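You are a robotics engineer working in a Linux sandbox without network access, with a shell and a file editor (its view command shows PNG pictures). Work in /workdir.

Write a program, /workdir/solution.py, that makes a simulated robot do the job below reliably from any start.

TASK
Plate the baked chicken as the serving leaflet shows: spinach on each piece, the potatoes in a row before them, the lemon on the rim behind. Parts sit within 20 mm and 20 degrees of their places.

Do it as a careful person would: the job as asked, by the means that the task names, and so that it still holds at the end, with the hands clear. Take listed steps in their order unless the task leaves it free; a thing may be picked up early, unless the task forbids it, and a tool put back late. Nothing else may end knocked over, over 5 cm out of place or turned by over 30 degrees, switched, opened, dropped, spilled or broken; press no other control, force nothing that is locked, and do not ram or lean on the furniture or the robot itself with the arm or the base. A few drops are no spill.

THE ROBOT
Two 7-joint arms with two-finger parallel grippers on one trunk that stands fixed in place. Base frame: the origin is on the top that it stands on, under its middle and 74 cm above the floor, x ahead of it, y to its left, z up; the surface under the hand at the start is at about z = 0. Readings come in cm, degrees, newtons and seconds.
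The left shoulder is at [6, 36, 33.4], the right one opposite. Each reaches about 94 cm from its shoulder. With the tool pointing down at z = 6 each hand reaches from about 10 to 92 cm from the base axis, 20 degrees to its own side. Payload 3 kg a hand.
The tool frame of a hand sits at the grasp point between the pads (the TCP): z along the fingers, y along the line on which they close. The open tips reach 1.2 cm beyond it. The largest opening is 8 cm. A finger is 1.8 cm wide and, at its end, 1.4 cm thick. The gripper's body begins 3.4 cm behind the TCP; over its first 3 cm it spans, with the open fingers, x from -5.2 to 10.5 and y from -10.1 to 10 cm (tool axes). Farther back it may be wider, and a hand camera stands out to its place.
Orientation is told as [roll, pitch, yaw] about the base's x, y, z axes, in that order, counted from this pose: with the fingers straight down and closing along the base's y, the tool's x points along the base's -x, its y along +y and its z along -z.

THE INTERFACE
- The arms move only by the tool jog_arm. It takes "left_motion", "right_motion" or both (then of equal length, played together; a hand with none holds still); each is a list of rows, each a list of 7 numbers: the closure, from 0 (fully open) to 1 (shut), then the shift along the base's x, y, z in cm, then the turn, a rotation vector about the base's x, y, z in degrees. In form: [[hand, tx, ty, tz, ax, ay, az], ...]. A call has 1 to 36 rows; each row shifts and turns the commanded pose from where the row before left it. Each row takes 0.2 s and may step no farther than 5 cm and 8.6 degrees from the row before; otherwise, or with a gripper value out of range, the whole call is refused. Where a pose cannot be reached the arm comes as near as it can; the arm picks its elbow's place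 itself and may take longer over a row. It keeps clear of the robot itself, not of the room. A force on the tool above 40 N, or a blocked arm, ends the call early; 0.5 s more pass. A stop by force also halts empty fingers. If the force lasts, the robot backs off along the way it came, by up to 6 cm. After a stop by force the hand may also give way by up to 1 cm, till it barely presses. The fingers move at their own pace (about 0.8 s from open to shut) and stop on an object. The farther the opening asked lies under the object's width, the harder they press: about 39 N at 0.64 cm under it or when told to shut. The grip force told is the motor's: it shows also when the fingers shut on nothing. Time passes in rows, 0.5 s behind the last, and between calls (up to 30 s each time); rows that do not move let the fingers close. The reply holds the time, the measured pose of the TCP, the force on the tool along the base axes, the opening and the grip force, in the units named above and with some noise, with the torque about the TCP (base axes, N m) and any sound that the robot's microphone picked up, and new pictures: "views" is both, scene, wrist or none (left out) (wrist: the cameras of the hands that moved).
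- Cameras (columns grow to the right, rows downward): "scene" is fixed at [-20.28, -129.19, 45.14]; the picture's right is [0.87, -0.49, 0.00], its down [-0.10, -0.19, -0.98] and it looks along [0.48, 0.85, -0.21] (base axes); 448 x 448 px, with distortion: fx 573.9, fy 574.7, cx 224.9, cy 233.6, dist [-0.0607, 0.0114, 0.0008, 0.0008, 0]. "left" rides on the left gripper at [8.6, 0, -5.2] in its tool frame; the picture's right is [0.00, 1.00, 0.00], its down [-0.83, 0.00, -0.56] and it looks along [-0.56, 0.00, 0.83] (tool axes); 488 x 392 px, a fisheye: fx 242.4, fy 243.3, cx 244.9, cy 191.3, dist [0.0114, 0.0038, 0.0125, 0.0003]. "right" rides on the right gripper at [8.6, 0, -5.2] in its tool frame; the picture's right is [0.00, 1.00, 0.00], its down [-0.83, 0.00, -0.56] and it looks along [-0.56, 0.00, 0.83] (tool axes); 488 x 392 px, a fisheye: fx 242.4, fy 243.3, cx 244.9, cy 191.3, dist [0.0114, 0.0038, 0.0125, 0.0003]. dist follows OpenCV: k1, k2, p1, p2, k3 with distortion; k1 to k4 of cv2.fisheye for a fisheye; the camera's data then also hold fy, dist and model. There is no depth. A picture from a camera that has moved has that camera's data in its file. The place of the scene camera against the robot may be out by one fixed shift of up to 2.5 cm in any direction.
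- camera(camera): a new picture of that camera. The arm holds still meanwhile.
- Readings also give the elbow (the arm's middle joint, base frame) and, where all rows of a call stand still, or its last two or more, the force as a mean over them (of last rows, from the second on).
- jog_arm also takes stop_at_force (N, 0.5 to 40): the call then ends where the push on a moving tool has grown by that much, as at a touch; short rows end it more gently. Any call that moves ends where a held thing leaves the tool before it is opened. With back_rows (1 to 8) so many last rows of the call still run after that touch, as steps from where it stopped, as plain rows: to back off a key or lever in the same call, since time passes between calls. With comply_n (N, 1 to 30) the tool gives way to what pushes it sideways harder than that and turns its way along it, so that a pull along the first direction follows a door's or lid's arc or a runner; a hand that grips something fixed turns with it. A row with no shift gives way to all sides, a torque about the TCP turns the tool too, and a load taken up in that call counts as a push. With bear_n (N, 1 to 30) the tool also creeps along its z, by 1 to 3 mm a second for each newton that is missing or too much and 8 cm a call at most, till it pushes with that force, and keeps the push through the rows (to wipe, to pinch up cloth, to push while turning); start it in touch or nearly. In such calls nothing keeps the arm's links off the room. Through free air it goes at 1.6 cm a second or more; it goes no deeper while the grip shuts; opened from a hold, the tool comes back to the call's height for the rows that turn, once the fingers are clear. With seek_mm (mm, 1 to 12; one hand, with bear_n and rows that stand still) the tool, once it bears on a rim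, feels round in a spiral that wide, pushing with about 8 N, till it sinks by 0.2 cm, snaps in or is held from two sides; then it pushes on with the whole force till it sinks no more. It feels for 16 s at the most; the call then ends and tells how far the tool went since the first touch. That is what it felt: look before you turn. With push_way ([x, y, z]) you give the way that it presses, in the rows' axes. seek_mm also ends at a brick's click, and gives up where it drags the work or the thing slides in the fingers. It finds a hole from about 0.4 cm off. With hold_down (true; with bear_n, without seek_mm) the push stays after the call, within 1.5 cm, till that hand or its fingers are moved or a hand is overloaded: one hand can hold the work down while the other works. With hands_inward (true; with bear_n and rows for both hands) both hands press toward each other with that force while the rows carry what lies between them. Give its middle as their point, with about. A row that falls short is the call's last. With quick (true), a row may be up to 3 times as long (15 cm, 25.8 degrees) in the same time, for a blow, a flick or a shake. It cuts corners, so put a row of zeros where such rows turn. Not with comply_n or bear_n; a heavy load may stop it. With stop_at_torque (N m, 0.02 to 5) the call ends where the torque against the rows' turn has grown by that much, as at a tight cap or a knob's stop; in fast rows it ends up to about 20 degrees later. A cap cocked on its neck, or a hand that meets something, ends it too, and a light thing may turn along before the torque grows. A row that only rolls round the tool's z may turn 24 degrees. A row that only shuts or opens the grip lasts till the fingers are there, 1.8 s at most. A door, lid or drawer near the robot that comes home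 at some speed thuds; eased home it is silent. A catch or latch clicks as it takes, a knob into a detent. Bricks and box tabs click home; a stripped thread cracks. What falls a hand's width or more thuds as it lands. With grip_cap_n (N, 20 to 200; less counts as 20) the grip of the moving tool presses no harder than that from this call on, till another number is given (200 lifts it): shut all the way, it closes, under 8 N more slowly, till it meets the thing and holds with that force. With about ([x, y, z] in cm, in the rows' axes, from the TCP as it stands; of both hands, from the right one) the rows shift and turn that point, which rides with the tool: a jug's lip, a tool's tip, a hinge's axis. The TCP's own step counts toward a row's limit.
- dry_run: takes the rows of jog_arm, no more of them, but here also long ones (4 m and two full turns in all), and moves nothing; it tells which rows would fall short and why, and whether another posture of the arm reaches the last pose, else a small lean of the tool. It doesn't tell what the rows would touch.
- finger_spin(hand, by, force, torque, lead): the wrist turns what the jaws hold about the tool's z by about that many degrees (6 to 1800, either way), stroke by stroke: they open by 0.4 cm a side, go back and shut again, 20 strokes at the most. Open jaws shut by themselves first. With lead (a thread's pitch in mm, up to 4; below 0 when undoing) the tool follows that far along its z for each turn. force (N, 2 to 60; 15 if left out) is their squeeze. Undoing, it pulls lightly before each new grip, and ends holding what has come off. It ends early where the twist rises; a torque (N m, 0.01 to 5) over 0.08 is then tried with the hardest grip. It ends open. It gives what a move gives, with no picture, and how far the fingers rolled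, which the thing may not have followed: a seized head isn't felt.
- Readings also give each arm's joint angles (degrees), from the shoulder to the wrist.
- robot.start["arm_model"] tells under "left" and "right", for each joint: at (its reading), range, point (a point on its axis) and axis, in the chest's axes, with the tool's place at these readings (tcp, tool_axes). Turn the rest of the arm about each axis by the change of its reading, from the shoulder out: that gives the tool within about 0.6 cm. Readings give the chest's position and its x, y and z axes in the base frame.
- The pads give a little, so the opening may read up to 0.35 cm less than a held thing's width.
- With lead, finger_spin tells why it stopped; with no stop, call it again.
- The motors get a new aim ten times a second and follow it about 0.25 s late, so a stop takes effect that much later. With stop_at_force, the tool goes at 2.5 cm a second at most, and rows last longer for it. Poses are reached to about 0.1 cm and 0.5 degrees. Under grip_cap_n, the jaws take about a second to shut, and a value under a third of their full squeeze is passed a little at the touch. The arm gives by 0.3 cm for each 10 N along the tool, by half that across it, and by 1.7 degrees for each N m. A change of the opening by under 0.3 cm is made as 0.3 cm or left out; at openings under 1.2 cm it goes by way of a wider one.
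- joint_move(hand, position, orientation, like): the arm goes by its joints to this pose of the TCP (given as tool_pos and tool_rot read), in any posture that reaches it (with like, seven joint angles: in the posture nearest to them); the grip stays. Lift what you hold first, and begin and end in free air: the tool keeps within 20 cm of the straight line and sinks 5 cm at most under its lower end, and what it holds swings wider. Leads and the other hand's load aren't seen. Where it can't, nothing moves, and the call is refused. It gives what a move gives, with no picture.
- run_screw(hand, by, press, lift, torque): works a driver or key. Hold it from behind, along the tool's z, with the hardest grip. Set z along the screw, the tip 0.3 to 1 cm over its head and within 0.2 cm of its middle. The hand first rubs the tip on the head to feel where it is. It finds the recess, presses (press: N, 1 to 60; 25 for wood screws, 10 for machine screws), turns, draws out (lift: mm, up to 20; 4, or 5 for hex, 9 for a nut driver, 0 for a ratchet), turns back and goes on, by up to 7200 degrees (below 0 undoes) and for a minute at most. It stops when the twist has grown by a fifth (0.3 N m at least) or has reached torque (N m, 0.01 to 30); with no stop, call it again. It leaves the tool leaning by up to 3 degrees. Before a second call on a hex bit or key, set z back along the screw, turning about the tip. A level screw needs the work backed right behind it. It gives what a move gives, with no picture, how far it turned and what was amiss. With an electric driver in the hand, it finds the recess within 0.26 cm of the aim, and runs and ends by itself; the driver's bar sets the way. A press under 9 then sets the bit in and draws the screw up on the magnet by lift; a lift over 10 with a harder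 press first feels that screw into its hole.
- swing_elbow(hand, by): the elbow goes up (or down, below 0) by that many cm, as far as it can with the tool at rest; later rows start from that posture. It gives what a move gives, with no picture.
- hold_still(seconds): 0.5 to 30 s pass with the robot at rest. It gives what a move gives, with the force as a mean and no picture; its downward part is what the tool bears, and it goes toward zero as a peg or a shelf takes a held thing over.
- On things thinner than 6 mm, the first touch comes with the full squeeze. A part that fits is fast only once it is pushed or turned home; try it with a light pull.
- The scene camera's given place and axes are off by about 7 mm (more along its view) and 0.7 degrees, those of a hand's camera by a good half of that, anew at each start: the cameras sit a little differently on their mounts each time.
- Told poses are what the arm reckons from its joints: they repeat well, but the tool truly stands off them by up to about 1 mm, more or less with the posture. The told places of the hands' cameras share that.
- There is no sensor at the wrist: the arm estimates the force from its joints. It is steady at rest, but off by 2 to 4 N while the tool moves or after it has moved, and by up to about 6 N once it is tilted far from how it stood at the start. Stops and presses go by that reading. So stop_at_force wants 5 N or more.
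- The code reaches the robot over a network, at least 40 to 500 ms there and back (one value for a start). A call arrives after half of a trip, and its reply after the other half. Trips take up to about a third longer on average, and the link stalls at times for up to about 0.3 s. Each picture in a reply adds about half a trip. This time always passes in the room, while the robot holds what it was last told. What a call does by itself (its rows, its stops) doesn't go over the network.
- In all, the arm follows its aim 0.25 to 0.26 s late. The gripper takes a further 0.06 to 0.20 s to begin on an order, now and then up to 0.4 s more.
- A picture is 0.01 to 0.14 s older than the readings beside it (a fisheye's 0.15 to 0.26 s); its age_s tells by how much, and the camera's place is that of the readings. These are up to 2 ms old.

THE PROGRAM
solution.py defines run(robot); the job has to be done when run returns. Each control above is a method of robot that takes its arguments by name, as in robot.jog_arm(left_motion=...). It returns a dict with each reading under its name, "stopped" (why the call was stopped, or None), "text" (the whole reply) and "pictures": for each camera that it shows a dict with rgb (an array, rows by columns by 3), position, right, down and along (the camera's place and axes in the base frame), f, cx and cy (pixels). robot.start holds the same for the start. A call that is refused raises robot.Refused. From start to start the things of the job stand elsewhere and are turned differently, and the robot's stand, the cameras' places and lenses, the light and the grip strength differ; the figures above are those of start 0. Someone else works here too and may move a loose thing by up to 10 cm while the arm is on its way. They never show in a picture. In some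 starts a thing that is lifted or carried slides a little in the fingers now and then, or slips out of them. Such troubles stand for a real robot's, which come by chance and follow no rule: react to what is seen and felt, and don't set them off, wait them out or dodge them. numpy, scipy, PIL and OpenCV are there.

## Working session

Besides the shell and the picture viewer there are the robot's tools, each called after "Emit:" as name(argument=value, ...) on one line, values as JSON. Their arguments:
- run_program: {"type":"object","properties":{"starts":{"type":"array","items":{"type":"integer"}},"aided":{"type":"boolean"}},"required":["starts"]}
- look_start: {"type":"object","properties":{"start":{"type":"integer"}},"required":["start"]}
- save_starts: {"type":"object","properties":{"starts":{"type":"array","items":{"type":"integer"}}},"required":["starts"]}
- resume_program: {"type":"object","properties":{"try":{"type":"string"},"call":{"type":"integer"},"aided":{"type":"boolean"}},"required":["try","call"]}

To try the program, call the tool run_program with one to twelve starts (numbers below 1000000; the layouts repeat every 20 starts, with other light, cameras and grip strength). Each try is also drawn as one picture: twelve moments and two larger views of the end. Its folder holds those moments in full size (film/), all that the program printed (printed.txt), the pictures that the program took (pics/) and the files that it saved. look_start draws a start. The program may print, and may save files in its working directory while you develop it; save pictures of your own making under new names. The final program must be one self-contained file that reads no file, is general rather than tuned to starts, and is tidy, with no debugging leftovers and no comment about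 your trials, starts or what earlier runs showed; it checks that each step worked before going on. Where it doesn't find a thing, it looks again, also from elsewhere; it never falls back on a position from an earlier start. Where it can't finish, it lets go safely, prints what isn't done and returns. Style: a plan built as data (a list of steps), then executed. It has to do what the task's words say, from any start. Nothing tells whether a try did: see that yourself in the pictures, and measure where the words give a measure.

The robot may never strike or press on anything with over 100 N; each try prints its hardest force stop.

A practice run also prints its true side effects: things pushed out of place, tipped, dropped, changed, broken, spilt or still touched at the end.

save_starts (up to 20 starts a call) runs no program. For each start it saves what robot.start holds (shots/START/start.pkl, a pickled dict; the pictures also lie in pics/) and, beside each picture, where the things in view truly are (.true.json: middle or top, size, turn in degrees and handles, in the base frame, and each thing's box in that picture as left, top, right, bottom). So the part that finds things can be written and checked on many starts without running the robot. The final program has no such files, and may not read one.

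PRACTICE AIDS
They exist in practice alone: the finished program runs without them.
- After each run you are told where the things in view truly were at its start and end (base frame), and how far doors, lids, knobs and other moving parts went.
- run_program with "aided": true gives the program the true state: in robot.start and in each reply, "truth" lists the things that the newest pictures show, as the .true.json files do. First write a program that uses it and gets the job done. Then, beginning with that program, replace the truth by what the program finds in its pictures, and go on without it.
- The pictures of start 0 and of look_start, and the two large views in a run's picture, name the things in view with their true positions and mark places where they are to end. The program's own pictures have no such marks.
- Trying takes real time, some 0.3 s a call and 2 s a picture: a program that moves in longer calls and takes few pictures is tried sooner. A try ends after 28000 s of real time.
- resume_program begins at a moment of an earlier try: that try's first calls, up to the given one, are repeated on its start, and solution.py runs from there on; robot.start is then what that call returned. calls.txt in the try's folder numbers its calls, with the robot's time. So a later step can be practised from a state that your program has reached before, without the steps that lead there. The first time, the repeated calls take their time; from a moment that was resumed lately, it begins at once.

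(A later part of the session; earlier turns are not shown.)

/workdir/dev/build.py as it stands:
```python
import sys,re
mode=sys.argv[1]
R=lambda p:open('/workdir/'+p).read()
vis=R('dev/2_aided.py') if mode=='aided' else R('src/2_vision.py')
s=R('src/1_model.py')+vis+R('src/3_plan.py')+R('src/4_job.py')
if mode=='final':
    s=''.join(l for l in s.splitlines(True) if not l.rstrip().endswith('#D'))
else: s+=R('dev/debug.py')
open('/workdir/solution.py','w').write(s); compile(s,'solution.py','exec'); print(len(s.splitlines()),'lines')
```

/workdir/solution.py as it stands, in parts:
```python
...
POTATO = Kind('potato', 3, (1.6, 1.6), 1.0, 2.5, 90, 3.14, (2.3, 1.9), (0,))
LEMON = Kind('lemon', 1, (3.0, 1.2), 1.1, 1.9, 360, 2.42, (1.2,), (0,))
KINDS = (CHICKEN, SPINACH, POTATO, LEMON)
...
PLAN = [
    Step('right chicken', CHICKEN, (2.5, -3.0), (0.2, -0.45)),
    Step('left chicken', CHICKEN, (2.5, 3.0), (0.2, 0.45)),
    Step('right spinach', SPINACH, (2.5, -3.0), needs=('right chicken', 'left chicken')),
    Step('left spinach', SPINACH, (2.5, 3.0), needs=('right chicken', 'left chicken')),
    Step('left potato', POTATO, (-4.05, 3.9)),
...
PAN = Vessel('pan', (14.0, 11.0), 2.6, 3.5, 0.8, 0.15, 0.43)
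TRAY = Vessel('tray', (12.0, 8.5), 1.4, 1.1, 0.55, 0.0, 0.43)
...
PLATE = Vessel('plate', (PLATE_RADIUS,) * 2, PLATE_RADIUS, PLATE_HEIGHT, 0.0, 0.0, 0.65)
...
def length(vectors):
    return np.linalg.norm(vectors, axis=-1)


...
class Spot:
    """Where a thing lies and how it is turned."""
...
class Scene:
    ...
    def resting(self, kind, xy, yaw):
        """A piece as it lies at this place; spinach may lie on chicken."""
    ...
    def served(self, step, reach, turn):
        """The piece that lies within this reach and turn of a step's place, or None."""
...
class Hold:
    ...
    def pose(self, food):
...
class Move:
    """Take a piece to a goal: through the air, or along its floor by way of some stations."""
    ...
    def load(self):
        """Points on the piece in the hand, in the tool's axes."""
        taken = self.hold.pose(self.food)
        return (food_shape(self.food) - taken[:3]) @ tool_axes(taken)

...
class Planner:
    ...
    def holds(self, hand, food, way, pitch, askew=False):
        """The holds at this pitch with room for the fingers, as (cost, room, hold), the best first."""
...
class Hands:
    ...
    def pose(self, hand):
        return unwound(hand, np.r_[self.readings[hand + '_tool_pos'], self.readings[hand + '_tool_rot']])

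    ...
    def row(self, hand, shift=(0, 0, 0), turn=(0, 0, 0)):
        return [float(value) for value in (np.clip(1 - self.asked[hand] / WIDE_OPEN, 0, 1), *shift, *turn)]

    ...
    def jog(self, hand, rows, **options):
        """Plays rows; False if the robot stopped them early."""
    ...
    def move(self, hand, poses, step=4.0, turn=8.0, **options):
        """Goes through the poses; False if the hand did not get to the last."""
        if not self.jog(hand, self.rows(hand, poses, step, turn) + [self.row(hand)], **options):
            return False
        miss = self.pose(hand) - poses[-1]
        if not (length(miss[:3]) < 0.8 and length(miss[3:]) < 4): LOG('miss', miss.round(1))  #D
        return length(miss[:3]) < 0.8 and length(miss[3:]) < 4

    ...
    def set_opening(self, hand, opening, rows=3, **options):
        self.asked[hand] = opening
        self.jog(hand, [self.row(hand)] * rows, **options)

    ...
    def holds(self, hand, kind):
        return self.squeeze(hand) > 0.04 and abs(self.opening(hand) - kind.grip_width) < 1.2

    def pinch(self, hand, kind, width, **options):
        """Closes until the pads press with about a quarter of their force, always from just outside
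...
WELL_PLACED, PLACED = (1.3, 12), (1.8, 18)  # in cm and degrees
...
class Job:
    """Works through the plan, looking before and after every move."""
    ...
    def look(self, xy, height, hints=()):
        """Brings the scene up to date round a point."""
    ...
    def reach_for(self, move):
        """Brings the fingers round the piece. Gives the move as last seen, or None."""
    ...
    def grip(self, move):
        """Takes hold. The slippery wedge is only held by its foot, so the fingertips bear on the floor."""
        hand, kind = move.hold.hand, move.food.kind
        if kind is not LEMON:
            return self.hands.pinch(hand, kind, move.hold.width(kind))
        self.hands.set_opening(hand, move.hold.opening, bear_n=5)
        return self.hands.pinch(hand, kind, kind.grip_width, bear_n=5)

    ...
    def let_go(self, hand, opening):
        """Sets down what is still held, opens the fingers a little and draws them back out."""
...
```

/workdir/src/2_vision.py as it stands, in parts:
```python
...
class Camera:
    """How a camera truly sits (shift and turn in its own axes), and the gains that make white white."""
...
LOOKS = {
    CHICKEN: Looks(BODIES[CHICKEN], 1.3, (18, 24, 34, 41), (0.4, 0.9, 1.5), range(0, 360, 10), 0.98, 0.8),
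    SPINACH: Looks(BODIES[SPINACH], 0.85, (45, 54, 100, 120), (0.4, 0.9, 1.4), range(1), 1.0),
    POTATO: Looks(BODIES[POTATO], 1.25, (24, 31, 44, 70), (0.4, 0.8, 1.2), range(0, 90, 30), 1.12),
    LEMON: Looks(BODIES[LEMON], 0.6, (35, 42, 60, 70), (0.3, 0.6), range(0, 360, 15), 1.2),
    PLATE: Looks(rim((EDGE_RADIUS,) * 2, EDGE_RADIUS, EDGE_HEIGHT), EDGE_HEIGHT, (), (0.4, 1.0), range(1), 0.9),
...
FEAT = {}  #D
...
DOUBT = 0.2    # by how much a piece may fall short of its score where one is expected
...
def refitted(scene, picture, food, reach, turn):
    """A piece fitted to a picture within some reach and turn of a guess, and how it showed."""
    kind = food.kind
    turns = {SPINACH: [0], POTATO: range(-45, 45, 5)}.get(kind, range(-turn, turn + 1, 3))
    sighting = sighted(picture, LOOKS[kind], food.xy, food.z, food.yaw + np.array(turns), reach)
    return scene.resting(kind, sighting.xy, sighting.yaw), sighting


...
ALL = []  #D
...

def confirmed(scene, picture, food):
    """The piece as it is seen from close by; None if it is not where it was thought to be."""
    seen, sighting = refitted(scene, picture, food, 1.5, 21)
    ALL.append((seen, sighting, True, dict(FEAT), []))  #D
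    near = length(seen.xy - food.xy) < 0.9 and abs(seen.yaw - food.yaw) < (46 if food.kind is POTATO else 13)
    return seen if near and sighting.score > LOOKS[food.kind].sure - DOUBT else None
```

View /workdir/dev/v.png

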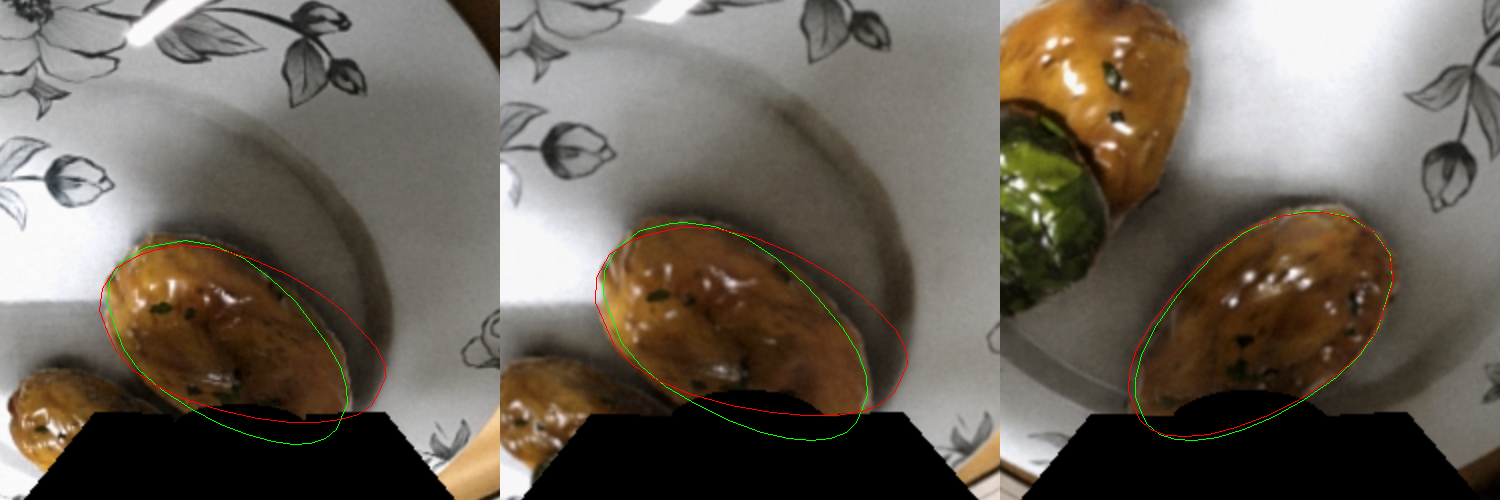

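```bash
cd /workdir && python3 - <<'E'
def sub(p,a,b):
    s=open(p).read(); assert s.count(a)==1,(p,a,s.count(a)); open(p,'w').write(s.replace(a,b))
s=open('src/2_vision.py').read()
a=s.index('def confirmed(')
s=s[:a]+'''def confirmed(scene, picture, food):
    """The piece as it is seen from close by; None if it is not where it was thought to be.
    A wide fit can stray where the hand hides a part, so a narrow one has the last word."""
    for reach, turn, doubt in ((1.5, 21, DOUBT), (0.4, 6, 0.0)):
        seen, sighting = refitted(scene, picture, food, reach, turn)
        ALL.append((seen, sighting, True, dict(FEAT), []))  #D
        near = length(seen.xy - food.xy) < 0.9 and abs(seen.yaw - food.yaw) < (46 if food.kind is POTATO else 13)
        if near and sighting.score > LOOKS[food.kind].sure - doubt:
            return seen
    return None
'''
open('src/2_vision.py','w').write(s)
E
cat > dev/stage.py <<'E'
# helpers for resumed experiments: rebuild a Job from a logged shot
def restore_src(run,i):
    import pickle,numpy as np
    S=pickle.load(open('/workdir/runs/%s/shots.pkl'%run,'rb')); s=S[i]
    cams={h:[q for q in S[:i+1] if q['hand']==h][-1]['cam'] for h in ('left','right')}
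    cams={h:tuple(tuple(map(float,v)) for v in c) for h,c in cams.items()}
    fm=[float(l.split()[1]) for l in open('/workdir/runs/%s/log.txt'%run) if l.startswith('fmax')]
    f=lambda v:(list(map(float,v[0])),float(v[1]))
    return '''
def restored(robot):
    job=Job(robot); sc=job.scene
    job.cameras={h:Camera(*c) for h,c in %r.items()}
    job.hands.strength=dict(zip(('left','right'),%r))
    D=%r
    sc.dishes={d:Spot(np.array(D[d.name][0]),D[d.name][1]) for d in (PLATE,PAN,TRAY)}
    L=%r; sc.leaflet=Spot(np.array(L[0]),L[1])
    K={k.name:k for k in KINDS}
    for k,xy,yaw in %r: sc.foods.append(sc.resting(K[k],xy,yaw))
    job.active=%r; job.hands.asked[job.active]=%r
    job.laid={st for st in PLAN if sc.served(st,*PLACED)}
    return job
'''%(cams,fm,{k:f(v) for k,v in s['dishes'].items()},f(s['leaflet']),[(k,list(map(float,xy)),float(y)) for k,xy,y in sorted(s['foods'],key=lambda q:q[0])],s['hand'],float(s['opening']))
def call_of(run,i):
    return [int(l.split()[0]) for l in open('/workdir/runs/%s/calls.txt'%run) if l.split()[-1]=='camera'][i]
def make(run,i,code):
    import subprocess; subprocess.run(['python3','/workdir/dev/build.py','dev'],capture_output=True)
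    open('/workdir/solution.py','a').write(restore_src(run,i)+code); print('resume',run,call_of(run,i))
E
python3 - <<'E'
import sys; sys.path.insert(0,'/workdir/dev')
from stage import make
make('032_start69',58,'''
def run(robot):
    job=restored(robot); H=job.hands; h='right'; sc=job.scene; res={}
    def lemon():
        job.look(np.array([37.,-29]),20); return [f for f in sc.foods if f.kind is LEMON][0]
    for rep in range(4):
      for var in ('bear','plain','up'):
        f=lemon(); c=sorted(job.planner.holds(h,f,'pinch',0),key=lambda q:abs(q[2].pose(f)[5]-90))
        if not c: continue
        m=job.reach_for(Move(f,f,c[0][2]))
        if not m: continue
        F=lambda:'z%.2f F%.0f'%(H.pose(h)[2],H.readings[h+'_contact_force'][2])+('!' if H.readings['stopped'] else '')
        o=F()
        if var=='bear': job.grip(m)
        else:
            if var=='up': H.jog(h,[H.row(h,(0,0,.06))])
            H.pinch(h,LEMON,LEMON.grip_width)
        g=lambda:' %.2f/%.0f'%(H.readings[h+'_opening'],H.readings[h+'_grip_force'])
        o+=' '+F()+g(); p=H.pose(h); p[2]+=1.3; t0=H.readings['time']
        ok=H.move(h,[p],.6) and H.holds(h,LEMON); o+='>'+g()
        for k in range(2):
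            ok=ok and H.move(h,[p+[-3.5,0,0,-6,0,-60],p],2.5,7) and H.holds(h,LEMON)
        o+=' OK' if ok else ' lost@%.0fs'%(H.readings['time']-t0)
        if ok: H.move(h,[p-[0,0,1.1,0,0,0]],.5)
        H.set_opening(h,3.2); job.let_go(h,3.2); res.setdefault(var,[]).append(o)
    for k,v in res.items(): print(k,'|',' | '.join(v))
    open('log.txt','w').write('\\n'.join(_LOG)+'\\n')
''')
E
```

```text
resume 032_start69 301
```

Emit:
resume_program(try="032_start69", call=301)

```text
start 69: the program ran to its end; ended at 899 s after 231 calls; force stops 2, the hardest at 40 N; side effects: pl lemon broken; picture: runs/033_start69/film.png
truly, at the start (base frame, cm): flowered serving plate middle [30.8, -8.5, 1.1], turned -88.0 degrees; baked chicken piece middle [27.3, 25.7, 1.7], turned -7.0 degrees; creamed spinach clump middle [35.8, 28.2, 1.3], turned 146.0 degrees; baked chicken piece middle [27.3, 17.3, 1.7], turned 7.0 degrees; creamed spinach clump middle [37.9, 16.2, 1.3], turned 97.0 degrees; roast potato middle [24.7, -29.2, 1.7], turned -91.0 degrees; roast potato middle [27.1, -36.2, 1.7], turned -51.0 degrees; roast potato middle [30.4, -27.9, 1.7], turned -31.0 degrees; lemon wedge middle [40.3, -27.8, 1.3], turned -80.0 degrees; serving leaflet middle [57.8, -6.9, 13.3], turned -90.0 degrees; steel tray middle [31.6, -32.8, 0.6], turned -91.0 degrees; small foil-lined pan middle [32.3, 21.5, 1.8], turned -90.0 degrees
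truly, at the end (base frame, cm): flowered serving plate middle [30.8, -8.5, 1.1], turned -88.0 degrees; baked chicken piece middle [33.3, -11.8, 2.0], turned 6.0 degrees; creamed spinach clump middle [33.1, -11.7, 4.1], turned 151.0 degrees; baked chicken piece middle [33.4, -5.1, 2.0], turned 2.0 degrees; creamed spinach clump middle [33.5, -5.2, 4.2], turned 96.0 degrees; roast potato middle [27.1, -5.0, 1.9], turned 92.0 degrees; roast potato middle [25.8, -8.6, 1.9], turned 1.0 degrees; roast potato middle [27.1, -12.4, 1.9], turned -91.0 degrees; lemon wedge middle [37.2, -29.1, 1.3], turned -60.0 degrees; steel tray middle [32.8, -32.1, 0.6], turned -91.0 degrees; serving leaflet middle [57.8, -6.9, 13.3], turned -90.0 degrees
bear | z1.64 F2! z1.61 F5 2.21/8> 2.21/9 OK | z1.64 F1! z1.63 F5 2.18/5> 2.18/5 OK | z1.59 F-0! z2.02 F6! 1.71/27> 2.04/0 lost@1s | z1.62 F10! z1.60 F6 2.13/6> 2.13/6 OK
plain | z1.63 F2! z1.72 F2 2.21/6> 2.07/0 lost@1s | z1.62 F2! z1.62 F1 2.16/6> 2.16/7 OK | z1.60 F2! z1.61 F1 2.16/6> 2.16/6 OK | z1.65 F1! z1.62 F1 2.16/5> 2.16/4 OK
up | z1.65 F1! z1.88 F4 1.99/6> 1.82/0 lost@1s | z1.62 F6! z1.63 F1 2.16/7> 2.16/7 OK | z1.62 F1! z2.05 F2 1.76/5> 1.65/0 lost@1s | z1.64 F8! z2.16 F4 1.46/4> 1.37/0 lost@1s
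```

```bash
cd /workdir && cut -c1-150 runs/033_start69/log.txt | grep -v "^  \["; cat dev/showlem.sh; ls runs/033_start69; cat runs/033_start69/printed.txt | head
```

```text
     c 33.4,-5.2/4 c 33.3,-12.0/7 p 27.0,-12.4/0 p 27.1,-5.1/1 p 25.7,-8.7/1 s 33.0,-11.8/1 s 33.6,-5.2/1 l 38.3,-28.6/-54 
seen [ 0.1 -0.2] -3.0
stop stopped in row 8 (right hand): the force on the tool changed by as muc [ 3.84e+01 -2.88e+01  1.60e+00  0.00e+00 -1.00e-01  1.23e+02]
pinch lemon 2.03 2.21/8.1 0.26
     c 33.4,-5.2/4 c 33.3,-12.0/7 p 27.0,-12.4/0 p 27.1,-5.1/1 p 25.7,-8.7/1 s 33.0,-11.8/1 s 33.6,-5.2/1 l 38.4,-28.6/-57 
seen [ 0.  -0.1] 0.0
stop stopped in row 8 (right hand): the force on the tool changed by as muc [ 38.3 -28.7   1.6   0.    0.  122.8]
pinch lemon 2.03 2.21/6.5 0.21
stop stopped in row 3 (right hand): the held thing left the tool; the comma [ 38.3 -28.6   2.8   0.    0.  122.9]
     c 33.4,-5.2/4 c 33.3,-12.0/7 p 27.0,-12.4/0 p 27.1,-5.1/1 p 25.7,-8.7/1 s 33.0,-11.8/1 s 33.6,-5.2/1 l 38.2,-28.6/-57 
seen [ 0.1 -0.2] 0.0
stop stopped in row 8 (right hand): the force on the tool changed by as muc [ 3.830e+01 -2.880e+01  1.600e+00 -1.000e-01 -2.000e-01  1.229e+02]
pinch lemon 2.03 2.13/2.7 0.09
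pinch lemon 1.85 1.99/6.3 0.20
stop stopped in row 3 (right hand): the held thing left the tool; the comma [ 38.3 -28.8   2.7  -0.2  -0.2 122.9]
miss [  2.2  21.2 -40.5  -0.2  -0.2 122.5]
untwist [-127.2, 66.8, 141.0, 126.9, -37.8, 109.4, 20.2]
     c 33.4,-5.2/4 c 33.3,-12.0/7 p 27.0,-12.4/0 p 27.1,-5.1/1 p 25.7,-8.7/1 s 33.0,-11.8/1 s 33.6,-5.2/1 l 38.1,-28.7/-57 
seen [ 0.1 -0.3] -3.0
stop stopped in row 8 (right hand): the force on the tool changed by as muc [ 3.810e+01 -2.890e+01  1.600e+00  0.000e+00 -1.000e-01  1.198e+02]
pinch lemon 2.03 2.18/5.4 0.17
     c 33.4,-5.2/4 c 33.3,-12.0/7 p 27.0,-12.4/0 p 27.1,-5.1/1 p 25.7,-8.7/1 s 33.0,-11.8/1 s 33.6,-5.2/1 l 38.0,-28.8/-60 
seen [ 0.1 -0.2] 0.0
stop stopped in row 8 (right hand): the force on the tool changed by as muc [ 3.810e+01 -2.900e+01  1.600e+00 -1.000e-01 -2.000e-01  1.199e+02]
pinch lemon 2.03 2.16/6.2 0.20
     c 33.4,-5.2/4 c 33.3,-12.0/7 p 27.0,-12.4/0 p 27.1,-5.1/1 p 25.7,-8.7/1 s 33.0,-11.8/1 s 33.6,-5.2/1 l 38.0,-28.8/-60 
seen [ 0.1 -0.2] 0.0
stop stopped in row 7 (right hand): the force on the tool changed by as muc [ 3.810e+01 -2.890e+01  1.600e+00  0.000e+00 -1.000e-01  1.198e+02]
pinch lemon 2.03 2.16/7.0 0.22
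untwist [-84.0, -55.1, 34.3, 128.9, 27.9, 99.7, -57.6]
     c 33.4,-5.2/4 c 33.3,-12.0/7 p 27.0,-12.4/0 p 27.1,-5.1/1 p 25.7,-8.7/1 s 33.0,-11.8/1 s 33.6,-5.2/1 l 38.0,-28.8/-60 
seen [ 0.1 -0.2] 0.0
stop stopped in row 9 (right hand): the force on the tool changed by as muc [ 38.  -29.    1.6   0.   -0.3 120. ]
stop stopped in row 3 (right hand): the force on the tool passed its limit  [ 38.  -29.    1.7   0.   -0.4 119.9]
jump 2.03 2.10/5.6
stop stopped in row 3 (right hand): the held thing left the tool; the comma [ 3.810e+01 -2.900e+01  2.000e+00 -1.000e-01 -4.000e-01  1.198e+02]
pinch lemon 2.03 1.71/27.4 0.86
     c 33.4,-5.2/4 c 33.3,-12.0/7 p 27.0,-12.4/0 p 27.1,-5.1/1 p 25.7,-8.7/1 s 33.0,-11.8/1 s 33.6,-5.2/1 l 37.8,-28.9/-60 
seen [ 0.1 -0.2] 0.0
stop stopped in row 7 (right hand): the force on the tool changed by as muc [ 3.790e+01 -2.900e+01  1.600e+00  1.000e-01 -2.000e-01  1.202e+02]
pinch lemon 2.03 2.16/6.4 0.20
     c 33.4,-5.2/4 c 33.3,-12.0/7 p 27.0,-12.4/0 p 27.1,-5.1/1 p 25.7,-8.7/1 s 33.0,-11.8/1 s 33.6,-5.2/1 l 37.8,-28.8/-60 
seen [ 0.  -0.1] 0.0
stop stopped in row 7 (right hand): the force on the tool changed by as muc [ 37.8 -28.9   1.6   0.    0.  120. ]
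stop stopped in row 1 (right hand): the force on the tool passed its limit  [ 3.78e+01 -2.89e+01  1.80e+00 -1.00e-01 -1.00e-01  1.20e+02]
jump 2.03 2.07/2.4
pinch lemon 2.03 2.07/2.3 0.07
pinch lemon 1.85 1.93/4.1 0.13
pinch lemon 1.67 1.76/5.0 0.16
stop stopped in row 4 (right hand): the held thing left the tool; the comma [ 37.8 -28.9   3.   -0.2   0.  120. ]
untwist [-80.9, -53.2, 33.1, 129.1, 26.3, 98.2, -55.5]
     c 33.4,-5.2/4 c 33.3,-12.0/7 p 27.0,-12.4/0 p 27.1,-5.1/1 p 25.7,-8.7/1 s 33.0,-11.8/1 s 33.6,-5.2/1 l 37.6,-28.9/-60 
seen [ 0.  -0.1] 0.0
stop stopped in row 7 (right hand): the force on the tool changed by as muc [ 37.5 -29.    1.6  -0.3   0.  120. ]
pinch lemon 2.03 2.13/5.6 0.18
     c 33.4,-5.2/4 c 33.3,-12.0/7 p 27.0,-12.4/0 p 27.1,-5.1/1 p 25.7,-8.7/1 s 33.0,-11.8/1 s 33.6,-5.2/1 l 37.6,-28.9/-60 
seen [ 0.  -0.2] 0.0
stop stopped in row 9 (right hand): the force on the tool changed by as muc [ 37.6 -29.1   1.6   0.    0.3 119.8]
pinch lemon 2.03 2.16/4.6 0.15
     c 33.4,-5.2/4 c 33.3,-12.0/7 p 27.0,-12.4/0 p 27.1,-5.1/1 p 25.7,-8.7/1 s 33.0,-11.8/1 s 33.6,-5.2/1 l 37.5,-29.0/-60 
seen [ 0.  -0.1] 0.0
stop stopped in row 9 (right hand): the force on the tool changed by as muc [ 3.75e+01 -2.90e+01  1.60e+00  1.00e-01  0.00e+00  1.20e+02]
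pinch lemon 2.03 2.07/3.0 0.09
pinch lemon 1.85 1.93/2.7 0.09
stop stopped in row 3 (right hand): the held thing left the tool; the comma [ 37.5 -29.    2.4   0.2   0.  119.9]
jump 1.67 1.68/1.3
pinch lemon 1.67 1.68/0.0 0.00
pinch lemon 1.37 1.46/4.2 0.13
stop stopped in row 3 (right hand): the held thing left the tool; the comma [ 3.740e+01 -2.910e+01  3.300e+00  2.000e-01  1.000e-01  1.198e+02]
d=$(ls -d runs/*_start* | tail -1); grep -v STOP $d/printed.txt | cut -c1-170 | head -${1:-0}; python3 -c "
import pickle,cv2,numpy as np
S=pickle.load(open('$d/shots.pkl','rb'))
L=[s['pic']['rgb'][::-1,::-1,::-1][50:190,144:344] for s in S if s['tag']=='held']
M=[s['pic']['rgb'][::-1,::-1,::-1][50:190,144:344] for s in S if s['tag']=='lift']
T=[np.vstack(x) for x in zip(L,M)]
while len(T)%7: T.append(T[0]*0)
cv2.imwrite('dev/v.png',np.vstack([np.hstack(T[i:i+7]) for i in range(0,len(T),7)]))
"
calls.txt
film
film.png
log.txt
pics
printed.txt
solution.py
bear | z1.64 F2! z1.61 F5 2.21/8> 2.21/9 OK | z1.64 F1! z1.63 F5 2.18/5> 2.18/5 OK | z1.59 F-0! z2.02 F6! 1.71/27> 2.04/0 lost@1s | z1.62 F10! z1.60 F6 2.13/6> 2.13/6 OK
plain | z1.63 F2! z1.72 F2 2.21/6> 2.07/0 lost@1s | z1.62 F2! z1.62 F1 2.16/6> 2.16/7 OK | z1.60 F2! z1.61 F1 2.16/6> 2.16/6 OK | z1.65 F1! z1.62 F1 2.16/5> 2.16/4 OK
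up | z1.65 F1! z1.88 F4 1.99/6> 1.82/0 lost@1s | z1.62 F6! z1.63 F1 2.16/7> 2.16/7 OK | z1.62 F1! z2.05 F2 1.76/5> 1.65/0 lost@1s | z1.64 F8! z2.16 F4 1.46/4> 1.37/0 lost@1s
```

```bash
cd /workdir && sed -n 305,318p runs/032_start69/calls.txt; cat > solution.py <<'E'
def run(robot):
    t=robot.start['text']
    print('\n'.join(l for l in t.splitlines() if not l.startswith('left') and 'chest' not in l)[:900])
E
```

```text
305 468.1 s camera
306 469.1 s jog_arm
307 471.7 s jog_arm
308 474.1 s jog_arm
309 475.2 s jog_arm
310 476.6 s jog_arm
311 477.6 s jog_arm
312 478.7 s jog_arm
313 479.8 s jog_arm
314 481.2 s jog_arm
315 482.9 s jog_arm
316 484.1 s jog_arm
317 488.5 s jog_arm
318 489.4 s jog_arm
```

Emit:
resume_program(try="032_start69", call=311)

```text
start 69: the program ran to its end; ended at 478 s after 0 calls; force stops 1, the hardest at 40 N; side effects: pl lemon is still touched; picture: runs/034_start69/film.png
truly, at the start (base frame, cm): flowered serving plate middle [30.8, -8.5, 1.1], turned -88.0 degrees; baked chicken piece middle [27.3, 25.7, 1.7], turned -7.0 degrees; creamed spinach clump middle [35.8, 28.2, 1.3], turned 146.0 degrees; baked chicken piece middle [27.3, 17.3, 1.7], turned 7.0 degrees; creamed spinach clump middle [37.9, 16.2, 1.3], turned 97.0 degrees; roast potato middle [24.7, -29.2, 1.7], turned -91.0 degrees; roast potato middle [27.1, -36.2, 1.7], turned -51.0 degrees; roast potato middle [30.4, -27.9, 1.7], turned -31.0 degrees; lemon wedge middle [40.3, -27.8, 1.3], turned -80.0 degrees; serving leaflet middle [57.8, -6.9, 13.3], turned -90.0 degrees; steel tray middle [31.6, -32.8, 0.6], turned -91.0 degrees; small foil-lined pan middle [32.3, 21.5, 1.8], turned -90.0 degrees
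truly, at the end (base frame, cm): flowered serving plate middle [30.8, -8.5, 1.1], turned -88.0 degrees; baked chicken piece middle [33.3, -11.8, 2.0], turned 6.0 degrees; creamed spinach clump middle [33.1, -11.7, 4.1], turned 151.0 degrees; baked chicken piece middle [33.4, -5.1, 2.0], turned 2.0 degrees; creamed spinach clump middle [33.5, -5.2, 4.2], turned 96.0 degrees; roast potato middle [27.1, -5.0, 1.9], turned 92.0 degrees; roast potato middle [25.8, -8.6, 1.9], turned 1.0 degrees; roast potato middle [27.1, -12.4, 1.9], turned -91.0 degrees; lemon wedge middle [38.0, -28.7, 1.5], turned -57.0 degrees; steel tray middle [32.3, -32.3, 0.6], turned -91.0 degrees; serving leaflet middle [57.8, -6.9, 13.3], turned -90.0 degrees
time: 477.6
right_tool_pos: [38.25, -28.8, 1.88]
right_tool_rot: [0.0, 0.2, 123.0]
right_contact_force: [1.3, -1.1, 1.9]
right_moment: [0.17, 0.23, 0.01]
right_opening: 2.13
right_grip_force: 5.3
right_joint angles: [7.0, 17.5, -2.2, 163.1, -31.9, -0.9, -86.3]
right_elbow: [23.3, -34.21, 61.09]
right joints allow a turn about the tool's z of: [280.0, -150.0]
head pan, tilt: [-8.2, 62.0]
stops so far: 1, the hardest at 40 N
stopped in row 1 (right hand): the force on the tool passed its limit at 40 N (the readings are from after the stop); the commanded pose is now the measured one
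```

```bash
cd /workdir && for d in runs/01[2-9]_* runs/02[01]_*; do echo "== $d"; grep -v STOP $d/printed.txt | cut -c1-260 | tail -8; done 2>/dev/null | head -130
```

```text
== runs/012_start2
    ~~~~^^^^^^^^^^^^^^^^^^^^^^^^^^^^^^^^^^^^^^^^
  File "solution.py", line 41, in test
    r=lean(h,(x,y))*orient(0,0,yaw)
      ~~~~^^^^^^^^^
  File "solution.py", line 27, in lean
    v=np.array(xy)-[6,36 if h=='left' else -36]; d=np.hypot(*v); v/=d
                                                                 ^^^^
numpy._core._exceptions._UFuncOutputCastingError: Cannot cast ufunc 'divide' output from dtype('float64') to dtype('int64') with casting rule 'same_kind'
== runs/013_start2
left 27.3 -35.7 ['arm 7.0', 'arm 2.4', 'arm 1.0', 'arm 1.2', 'arm 1.0', 'arm 1.1']
left 32.3 -40.7 ['ok', 'ok', 'ok', 'ok', 'ok', 'ok']
park [-13.88, -72.07, 41.99] [-74.9, -34.1, -35.8, 131.9, -19.3, 77.4, 17.7]
left 23.5 -34.6 ['arm 7.2', 'arm 5.1', 'arm 3.6', 'arm 5.4', 'arm 3.6', 'arm 5.0']
left 22.7 -28.6 ['body 2.7', 'arm 1.6', 'body 2.7', 'arm 1.9', 'arm 1.5', 'arm 1.5']
left 28.1 -40.5 ['arm 9.5', 'arm 6.0', 'arm 6.0', 'arm 6.0', 'arm 4.7', 'arm 4.7']
left 27.3 -35.7 ['arm 7.0', 'arm 4.8', 'arm 4.8', 'arm 4.8', 'arm 2.4', 'arm 2.2']
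left 32.3 -40.7 ['arm 5.9', 'arm 1.0', 'arm 1.2', 'arm 1.2', 'ok', 'ok']
== runs/014_start3
17 26 25 [22.98, -36.15, 5.99] [-0.1, 26.2, 25.0] [120.0, 48.4, -78.7, 173.8, 65.2, 57.8, -57.9] None
  back [34.03, -35.89, 8.99] [102.6, 53.1, -81.9, 156.8, 52.9, 64.5, -58.9]
17 26 -25 [22.9, -36.07, 6.1] [0.0, 25.8, -25.0] [105.9, 50.6, -83.3, 173.0, 73.7, 71.2, -31.4] None
  back [34.12, -36.06, 9.0] [90.9, 53.0, -84.3, 155.0, 62.6, 77.5, -27.0]
20 18 25 [26.02, -36.03, 5.97] [0.0, 17.8, 25.0] [117.9, 48.7, -79.5, 173.1, 72.6, 53.8, -64.0] None
  back [33.96, -36.0, 9.01] [106.7, 52.6, -84.4, 161.1, 60.8, 60.1, -63.3]
20 18 -25 [25.93, -36.0, 6.03] [0.1, 17.8, -25.0] [108.9, 51.1, -83.4, 172.5, 79.1, 65.6, -30.4] None
  back [34.13, -36.04, 9.0] [98.6, 53.4, -86.8, 159.9, 68.5, 70.6, -26.9]
== runs/015_start13
[36.05, 9.92, 20.02] [0.0, 0.0, 0.0] [35.99, -15.96, 32.01]
[36.05, 5.98, 19.98] [0.1, -0.1, -90.1] [35.99, -15.95, 32.01]
[36.04, 2.03, 26.96] [-54.8, -89.9, -35.4] [35.99, -15.95, 32.01]
== runs/016_start20
c 2.8,-3.4/1 c 2.5,3.5/-1 s 2.8,-3.4/4 s 2.5,3.5/5 p -4.1,3.7/-1 p -4.1,-3.9/1 p -5.2,-0.0/0 | pics 66 cpu 10 {'stop': 6, 'lost': 2, 'no': 14}
Not done: lemon
== runs/017_start20
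  File "<frozen runpy>", line 203, in _run_module_as_main
  File "<frozen runpy>", line 88, in _run_code
  File "solution.py", line 884, in run
    hold=job.planner.holds(h,f,'pinch',0)[0][2]; H.asked[h]=4.6; p=hold.pose(f)
         ~~~~~~~~~~~~~~~~~~~~~~~~~~~~~~~~^^^
IndexError: list index out of range
== runs/017_start33
A trem 3.02/3 3.15/0 3.17/0 3.01/2S 2.99/3 2.93/4 3.02/2 3.05/4 2.76/21S 3.01/3S 3.02/2 3.01/2S 2.95/5 3.02/2
B zero 2.76/21S 3.16/0 3.01/2 3.02/2 2.99/3 3.02/1 3.00/2 3.02/5 3.15/0 3.01/2S 3.02/2 2.94/4 3.02/2 3.01/2S
C st zero 2.74/20 3.02/2 3.04/2 2.94/5 3.04/1 2.93/5 3.04/1 3.08/3 3.02/3 2.74/21 2.94/5 3.02/2 2.94/4 3.04/2
D st trem 2.95/4 2.95/5 2.94/4 3.06/0 2.93/5 3.02/2 2.93/4 3.07/3 2.75/21 3.06/1 2.94/4 2.93/4 2.74/21 2.95/4
E tiny 3.15/0 3.05/0 3.02/3 3.01/2 3.01/2 3.02/1 2.93/5 3.04/4 3.02/2 3.17/0 3.04/2 3.01/2 3.02/2 2.94/5
== runs/018_start33
20 0 0.7 +0,+0 +0,+0 +0,+0 +0,+0 +0,+0 +0,+0 +0,+0 t 1.4
20 0 1.0 +0,+0 +0,+0 +0,-3 -3,+0 +0,-4 -4,-3 -3,-3 t 1.4
20 0 1.6 -4,+17 -4,+17 -4,-2 -2,-2 -2,+4 +4,-3 -4,+17 t 1.5
20 0.02 0.35 -18,+17 -18,+17 -18,+17 -18,+17 -18,+17 -18,+17 -18,+17 t 1.2
20 0.02 0.5 -4,-3 -4,-3 -4,-3 -4,-3 -4,-3 -4,-3 -4,-3 t 1.4
20 0.02 0.7 -3,-3 -3,-3 -3,-3 -3,-3 -3,-3 -3,-3 -3,-3 t 1.4
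20 0.02 1.0 -3,+2 +3,+4 +4,+4 +4,+4 +4,+4 +4,+4 +4,+5 t 1.4
20 0.02 1.6 +5,-5 -5,+1 +1,-2 -2,-11 -1,+0 +0,-10 +0,-10 t 1.6
== runs/019_start20
3.0 A trem 3.04/3 2.96/0 2.96/0 2.96/0 2.96/0 2.96/0 2.96/0
3.0 B zero 2.69/2S 2.96/0 2.96/0 2.96/0 2.96/0 2.96/0 2.96/0
3.0 C st zero 2.96/0 2.96/0 2.96/0 2.96/0 2.96/0 2.96/0 2.96/0
3.0 D st trem 2.96/0 2.96/0 2.96/0 2.96/0 2.96/0 2.96/0 2.96/0
2.95 A trem 3.04/3 3.02/4 3.02/4 3.02/4 3.02/4 3.02/4 3.02/4
2.95 B zero 3.02/4 3.02/4 3.02/4 3.02/4 3.02/4 3.02/4 3.02/4
2.95 C st zero 3.02/4 3.02/4 3.02/4 3.02/4 3.02/4 3.02/4 3.02/4
2.95 D st trem 3.02/4 3.02/4 3.02/5 3.02/4 3.02/4 3.02/4 3.02/4
== runs/019_start33
3.0 A trem 3.07/2 3.08/3 3.07/2 3.07/3 3.07/3 3.07/2 3.07/3
3.0 B zero 3.07/3 3.08/3 3.07/3 3.07/3 3.07/3 3.07/3 3.07/3
3.0 C st zero 3.07/3 3.07/2 3.07/2 3.07/3 3.07/3 3.08/3 3.07/3
3.0 D st trem 3.08/3 3.07/3 3.08/3 3.07/3 3.07/3 3.07/3 3.06/3
2.95 A trem 2.76/21S 3.00/3 3.00/3 3.00/3 2.74/21S 3.00/3 3.00/3
2.95 B zero 2.74/22S 3.01/3 2.74/21S 3.01/3 3.02/2 2.74/21S 3.00/3
2.95 C st zero 3.02/2 3.00/3 3.02/2 3.00/3 3.00/2 3.02/2 3.00/3
2.95 D st trem 3.01/3 3.00/3 3.01/2 3.00/3 3.00/3 3.01/3 3.00/2
== runs/020_start20
c 10 | 4.55: 4.45/4.8 4.56/0.6 4.58/1.8 | 4.50: 4.52/2.7 4.17/27.4S 4.51/0.1 | 4.45: 4.46/2.0 4.49/1.4 4.36/6.5 | 4.40: 4.36/6.5 4.42/3.2 4.34/6.6 | 4.35: 4.42/3.1 4.41/3.3 4.39/3.8
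c 10 | 4.55: 4.55/2.0 4.58/1.1 4.58/1.1 | 4.50: 4.52/2.0 4.41/5.9 4.38/9.2 | 4.45: 4.42/6.3S 4.50/3.2 4.49/3.8 | 4.40: 4.49/3.8 4.47/4.4 4.47/4.1 | 4.35: 4.49/4.8 4.47/4.0 4.47/4.7
s 0 | 3.50: 3.51/1.7 3.54/1.3 3.41/6.0 | 3.45: 3.48/2.8 3.38/5.6S 3.38/5.2 | 3.40: 3.46/3.3 3.45/3.3 3.35/0.1 | 3.35: 3.35/0.0 3.35/0.1 3.35/0.1 | 3.30: 3.28/1.2 3.30/1.1 3.31/0.9
p 0 | 3.10: 3.13/1.2 2.98/4.7 3.12/1.4 | 3.05: 3.08/2.9 2.96/5.5 2.98/5.6 | 3.00: 3.06/2.9 3.04/3.8 2.96/5.7 | 2.95: 3.04/3.1 3.02/3.9 3.02/4.3
p 10 | 3.10: 2.98/4.6 3.11/1.7 2.99/5.6 | 3.05: 2.96/6.1 2.98/5.4 2.98/5.7 | 3.00: 3.06/2.5 2.96/5.5 3.06/3.1 | 2.95: 3.03/3.6 3.03/4.4 3.02/4.1
== runs/020_start38
c 10 | 4.55: 4.45/5.4 4.59/0.0 4.59/0.5 | 4.50: 4.54/2.2 4.23/26.0 4.45/6.2 | 4.45: 4.51/2.4 4.51/2.8 4.51/3.4 | 4.40: 4.51/3.8 4.48/3.6 4.48/3.5 | 4.35: 4.48/3.2 4.42/3.3S 4.48/4.5
c 10 | 4.55: 4.59/0.9 4.59/0.1 4.45/4.7 | 4.50: 4.51/1.9 4.45/6.2 4.23/26.8 | 4.45: 4.51/2.3 4.51/3.3 4.51/3.6 | 4.40: 4.48/3.5 4.51/3.6 4.51/3.9 | 4.35: 4.51/4.1 4.45/5.5 4.48/4.4
s 0 | 3.50: 3.50/0.4 3.50/0.7 3.50/0.0 | 3.45: 3.44/1.6 3.47/1.0 3.47/0.5 | 3.40: 3.42/2.1 3.42/0.1 3.42/0.0 | 3.35: 3.33/0.1 3.33/0.1 3.33/0.1 | 3.30: 3.19/5.5 3.33/0.6 3.33/0.0
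s 0 | 3.50: 3.47/0.0 3.50/0.3 3.50/0.8 | 3.45: 3.44/1.3 3.47/0.5 3.50/0.6 | 3.40: 3.44/1.9 3.33/5.4 3.33/5.5 | 3.35: 3.39/2.7 3.39/0.1 3.25/5.2 | 3.30: 3.33/2.5 3.28/8.8 3.33/1.6
p 0 | 3.10: 3.14/0.9 3.00/5.4 3.14/1.3 | 3.05: 3.08/2.2 3.00/5.3 3.02/0.3 | 3.00: 3.05/0.9 3.05/0.2 3.00/1.2 | 2.95: 2.86/4.7 2.97/1.2 3.00/1.1
p 10 | 3.10: 3.11/1.5 3.00/4.8 3.14/1.1 | 3.05: 3.11/2.2 3.00/5.2 3.05/0.1 | 3.00: 2.97/0.6 2.97/0.4 2.97/0.1 | 2.95: 2.97/0.1 2.97/0.0 2.97/0.0
== runs/021_start28
5 2.2 | z1.64 2.28/6>2.28/4 OK | z1.61 2.24/4>2.24/4 OK
10 2.25 | z1.67 2.28/4>2.28/3 OK | z1.57 2.32/3>2.28/2 OK
10 2.1 | z1.66 2.24/8>2.17/4 OK | z1.58 2.24/7>2.20/6 OK
10 1.7 | z1.66 1.90/13>1.86/12 OK | z1.56 2.09/17>2.05/16 OK
16 2.2 | z1.65 2.24/0>2.17/0 lost@2s | z1.57 2.32/6>2.24/3 OK
16 1.7 | z1.59 2.05/17>1.86/14 OK | z1.59 2.05/18>1.75/5 lost@1s
22 1.7 | z1.59 1.79/7>1.60/0 lost@1s | z1.59 2.13/17>1.82/6 OK
== runs/021_start38
5 2.2 | z1.66 2.02/28>2.02/28 OK | z1.60 2.24/3>2.24/2 OK
10 2.25 | z1.63 2.30/0>2.30/1 lost@2s | z1.61 2.27/3>2.27/2 lost@1s
10 2.1 | z1.63 2.24/6>2.21/5 lost@13s | z1.59 2.27/5>2.21/4 lost@14s
10 1.7 | z1.60 2.04/14>1.82/7 lost@1s | z1.60 2.07/15>2.04/15 lost@15s
16 2.2 | z1.62 2.35/4>2.18/0 lost@2s | z1.62 2.27/5>2.24/3 OK
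16 1.7 | z1.60 2.10/15>2.07/14 lost@11s | z1.61 2.10/16>2.04/14 OK
22 1.7 | z1.60 2.07/15>1.93/10 OK | z1.59 2.10/16>1.88/7 lost@1s
```

```bash
cd /workdir && for d in runs/02[2-9]_* runs/032_*; do [ -f $d/log.txt ] && echo "$(basename $d) $(grep '^fmax' $d/log.txt | tail -1 | cut -c6-) $(awk '/^lemon/{f=1} f&&/^(pinch|put|lost|jump)/{printf "%s; ",$0} f&&/passed its limit/{printf "LIMIT; "}' $d/log.txt | sed 's/pinch lemon/P/g' | cut -c1-200)"; done; python3 - <<'E'
import pickle,numpy as np
for n in ('032_start69','032_start63','032_start62'):
    S=pickle.load(open('/workdir/runs/%s/shots.pkl'%n,'rb')); last=None
    for i,s in enumerate(S):
        t=s['dishes'].get('tray')
        if t and (last is None or np.hypot(*(t[0]-last))>0.25): print(n,i,s['tag'],t[0].round(1),t[1]); last=t[0]
E
```

```text
022_start40  LIMIT; jump 2.20 2.78/0.0; pinch 2.20 2.18/0.1; pinch 2.05 2.16/2.6; lost 2.03 0.1; LIMIT; pinch 2.20 2.24/0.3; pinch 2.05 2.13/2.9; put 2.13/2.6; 
022_start41  pinch 2.20 2.32/3.7; lost 2.21 0.1; jump 2.20 2.05/33.3; pinch 2.20 2.05/33.2; put 2.05/32.9; 
022_start42  pinch 2.20 2.32/3.2; put 2.32/3.0; 
022_start43  pinch 2.20 2.32/2.6; put 2.30/2.2; 
022_start44  jump 2.20 2.21/1.5; pinch 2.20 2.29/3.6; put 2.29/3.7; 
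022_start45  pinch 2.20 2.28/5.2; put 2.28/4.5; 
022_start46  pinch 2.20 2.31/2.7; put 2.31/2.3; 
022_start47  
022_start48  pinch 2.20 2.31/3.9; put 2.31/3.6; 
022_start49  pinch 2.20 2.34/2.5; lost 2.22 0.0; jump 2.20 2.30/2.4; pinch 2.20 2.30/3.5; lost 2.18 0.0; pinch 2.20 2.34/2.9; put 2.30/2.2; 
023_start44  
023_start47  
024_start47  
025_start50 28.3 0.0 pinch 2.10 2.24/7.7; put 2.24/7.0; 
025_start51 33.2 0.0 jump 2.10 2.22/9.4; pinch 2.10 2.21/9.1; put 2.21/9.6; 
025_start52 16.9 0.0 pinch 2.10 2.27/5.0; lost 2.05 0.1; pinch 2.10 2.30/4.4; put 2.30/4.1; 
025_start53 21.0 0.0 pinch 2.10 2.26/7.6; put 2.24/6.3; 
025_start54 31.5 0.0 jump 2.10 2.22/9.6; pinch 2.10 2.22/10.0; put 2.22/9.3; 
025_start55 14.8 0.0 pinch 2.10 2.27/7.3; put 2.24/6.9; 
025_start56 19.1 0.0 pinch 2.10 2.27/7.7; put 2.24/6.4; 
025_start57 25.0 0.0 pinch 2.10 2.23/7.7; put 2.23/7.3; 
025_start58 23.8 0.0 pinch 2.10 2.18/7.0; lost 1.98 0.0; 
025_start59 16.7 0.0 pinch 2.10 2.27/5.9; put 2.15/2.4; 
026_start54 31.5 0.0 
026_start55 14.8 0.0 
027_start52 17.4 0.0 
027_start54 31.7 0.0 
028_start60 17.8 P 2.13 2.29/6.1 0.34; put 2.26/0.27; 
028_start61 26.4 P 2.07 2.23/7.6 0.29; put 2.11/0.11; 
029_start62 22.8 
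029_start63 21.6 
029_start64 26.7 P 2.06 2.24/9.4 0.35; put 2.24/0.35; 
029_start65 27.3 P 2.06 2.23/9.4 0.34; put 2.23/0.32; 
029_start66 24.6 P 2.08 2.21/6.8 0.28; put 2.24/0.27; 
029_start67 19.7 P 2.11 2.30/5.4 0.27; put 2.28/0.23; 
032_start62 22.3 P 2.09 2.24/8.3 0.37; put 2.24/0.35; 
032_start63 21.6 P 2.10 2.26/7.6 0.35; LIMIT; lost 2.09 0.12962962962962962; put 2.04/0.05; P 2.10 2.28/7.0 0.32; put 2.28/0.30; 
032_start68 15.1 P 2.14 2.32/4.1 0.27; lost 2.13 0.0; P 2.14 2.32/4.6 0.30; put 2.27/0.21; 
032_start69 31.7 LIMIT; jump 2.03 2.13/5.0; P 2.03 2.10/4.5 0.14; lost 1.99 0.003154574132492114; P 2.03 2.24/7.6 0.24; put 2.24/0.24; 
032_start70 24.2 P 2.08 2.27/6.4 0.26; put 2.27/0.26; 
032_start71 26.7 P 2.06 2.21/9.5 0.36; put 2.21/0.34; 
032_start69 14 serve [ 31.6 -32.9] 179.0
032_start69 44 reach_for [ 31.9 -32.9] 178.5
032_start69 48 reach_for [ 31.6 -32.9] 178.5
032_start63 14 serve [ 31.1 -35.7] 18.0
032_start62 14 serve [ 31.9 -24.6] 7.0
032_start62 31 reach_for [ 31.6 -24.3] 6.5
032_start62 35 reach_for [ 32.  -24.5] 7.0
032_start62 39 reach_for [ 31.7 -24.6] 7.0
```

```bash
cd /workdir && grep -n camera runs/033_start69/calls.txt | tail -24 | tr '\n' ';'; echo; cat > solution.py <<'E'
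def run(robot):
    s=robot.start
    print(s['right_tool_pos'],s['right_opening'],s['right_grip_force'],s['right_contact_force'],s['stopped'])
E
```

```text
304:304 463.3 s camera;307:307 469.7 s camera;323:323 501.5 s camera;326:326 507.6 s camera;338:338 527.2 s camera;341:341 533.8 s camera;359:359 567.0 s camera;362:362 573.3 s camera;378:378 605.4 s camera;381:381 611.6 s camera;396:396 642.7 s camera;399:399 648.9 s camera;417:417 685.5 s camera;420:420 691.8 s camera;434:434 714.9 s camera;437:437 721.1 s camera;452:452 752.0 s camera;455:455 758.2 s camera;475:475 791.0 s camera;478:478 797.1 s camera;494:494 829.6 s camera;497:497 835.8 s camera;512:512 867.1 s camera;515:515 873.4 s camera;
```

Emit:
resume_program(try="033_start69", call=426)

```text
start 69: the program ran to its end; ended at 703 s after 0 calls; force stops 1, the hardest at 40 N; side effects: pl lemon is still touched; picture: runs/035_start69/film.png
truly, at the start (base frame, cm): flowered serving plate middle [30.8, -8.5, 1.1], turned -88.0 degrees; baked chicken piece middle [27.3, 25.7, 1.7], turned -7.0 degrees; creamed spinach clump middle [35.8, 28.2, 1.3], turned 146.0 degrees; baked chicken piece middle [27.3, 17.3, 1.7], turned 7.0 degrees; creamed spinach clump middle [37.9, 16.2, 1.3], turned 97.0 degrees; roast potato middle [24.7, -29.2, 1.7], turned -91.0 degrees; roast potato middle [27.1, -36.2, 1.7], turned -51.0 degrees; roast potato middle [30.4, -27.9, 1.7], turned -31.0 degrees; lemon wedge middle [40.3, -27.8, 1.3], turned -80.0 degrees; serving leaflet middle [57.8, -6.9, 13.3], turned -90.0 degrees; steel tray middle [31.6, -32.8, 0.6], turned -91.0 degrees; small foil-lined pan middle [32.3, 21.5, 1.8], turned -90.0 degrees
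truly, at the end (base frame, cm): flowered serving plate middle [30.8, -8.5, 1.1], turned -88.0 degrees; baked chicken piece middle [33.3, -11.8, 2.0], turned 6.0 degrees; creamed spinach clump middle [33.1, -11.7, 4.1], turned 151.0 degrees; baked chicken piece middle [33.4, -5.1, 2.0], turned 2.0 degrees; creamed spinach clump middle [33.5, -5.2, 4.2], turned 96.0 degrees; roast potato middle [27.1, -5.0, 1.9], turned 92.0 degrees; roast potato middle [25.8, -8.6, 1.9], turned 1.0 degrees; roast potato middle [27.1, -12.4, 1.9], turned -91.0 degrees; lemon wedge middle [37.8, -28.8, 1.5], turned -60.0 degrees; steel tray middle [32.2, -32.4, 0.6], turned -91.0 degrees; serving leaflet middle [57.8, -6.9, 13.3], turned -90.0 degrees
[38.0, -29.0, 1.74] 2.1 5.4 [1.7, -1.9, 3.6] stopped in row 3 (right hand): the force on the tool passed its limit at 40 N (the readings are from after the stop); the commanded pose is now the measured one
```

Emit:
resume_program(try="033_start69", call=427)

```text
start 69: the program ran to its end; ended at 704 s after 0 calls; force stops 1, the hardest at 40 N; side effects: none; picture: runs/036_start69/film.png
truly, at the start (base frame, cm): flowered serving plate middle [30.8, -8.5, 1.1], turned -88.0 degrees; baked chicken piece middle [27.3, 25.7, 1.7], turned -7.0 degrees; creamed spinach clump middle [35.8, 28.2, 1.3], turned 146.0 degrees; baked chicken piece middle [27.3, 17.3, 1.7], turned 7.0 degrees; creamed spinach clump middle [37.9, 16.2, 1.3], turned 97.0 degrees; roast potato middle [24.7, -29.2, 1.7], turned -91.0 degrees; roast potato middle [27.1, -36.2, 1.7], turned -51.0 degrees; roast potato middle [30.4, -27.9, 1.7], turned -31.0 degrees; lemon wedge middle [40.3, -27.8, 1.3], turned -80.0 degrees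; serving leaflet middle [57.8, -6.9, 13.3], turned -90.0 degrees; steel tray middle [31.6, -32.8, 0.6], turned -91.0 degrees; small foil-lined pan middle [32.3, 21.5, 1.8], turned -90.0 degrees
truly, at the end (base frame, cm): flowered serving plate middle [30.8, -8.5, 1.1], turned -88.0 degrees; baked chicken piece middle [33.3, -11.8, 2.0], turned 6.0 degrees; creamed spinach clump middle [33.1, -11.7, 4.1], turned 151.0 degrees; baked chicken piece middle [33.4, -5.1, 2.0], turned 2.0 degrees; creamed spinach clump middle [33.5, -5.2, 4.2], turned 96.0 degrees; roast potato middle [27.1, -5.0, 1.9], turned 92.0 degrees; roast potato middle [25.8, -8.6, 1.9], turned 1.0 degrees; roast potato middle [27.1, -12.4, 1.9], turned -91.0 degrees; lemon wedge middle [37.8, -28.9, 1.6], turned -60.0 degrees; steel tray middle [32.4, -32.3, 0.6], turned -91.0 degrees; serving leaflet middle [57.8, -6.9, 13.3], turned -90.0 degrees
[38.08, -28.96, 2.02] 1.71 26.7 [1.7, 2.1, 5.7] stopped in row 3 (right hand): the held thing left the tool; the commanded pose is now the measured one
```

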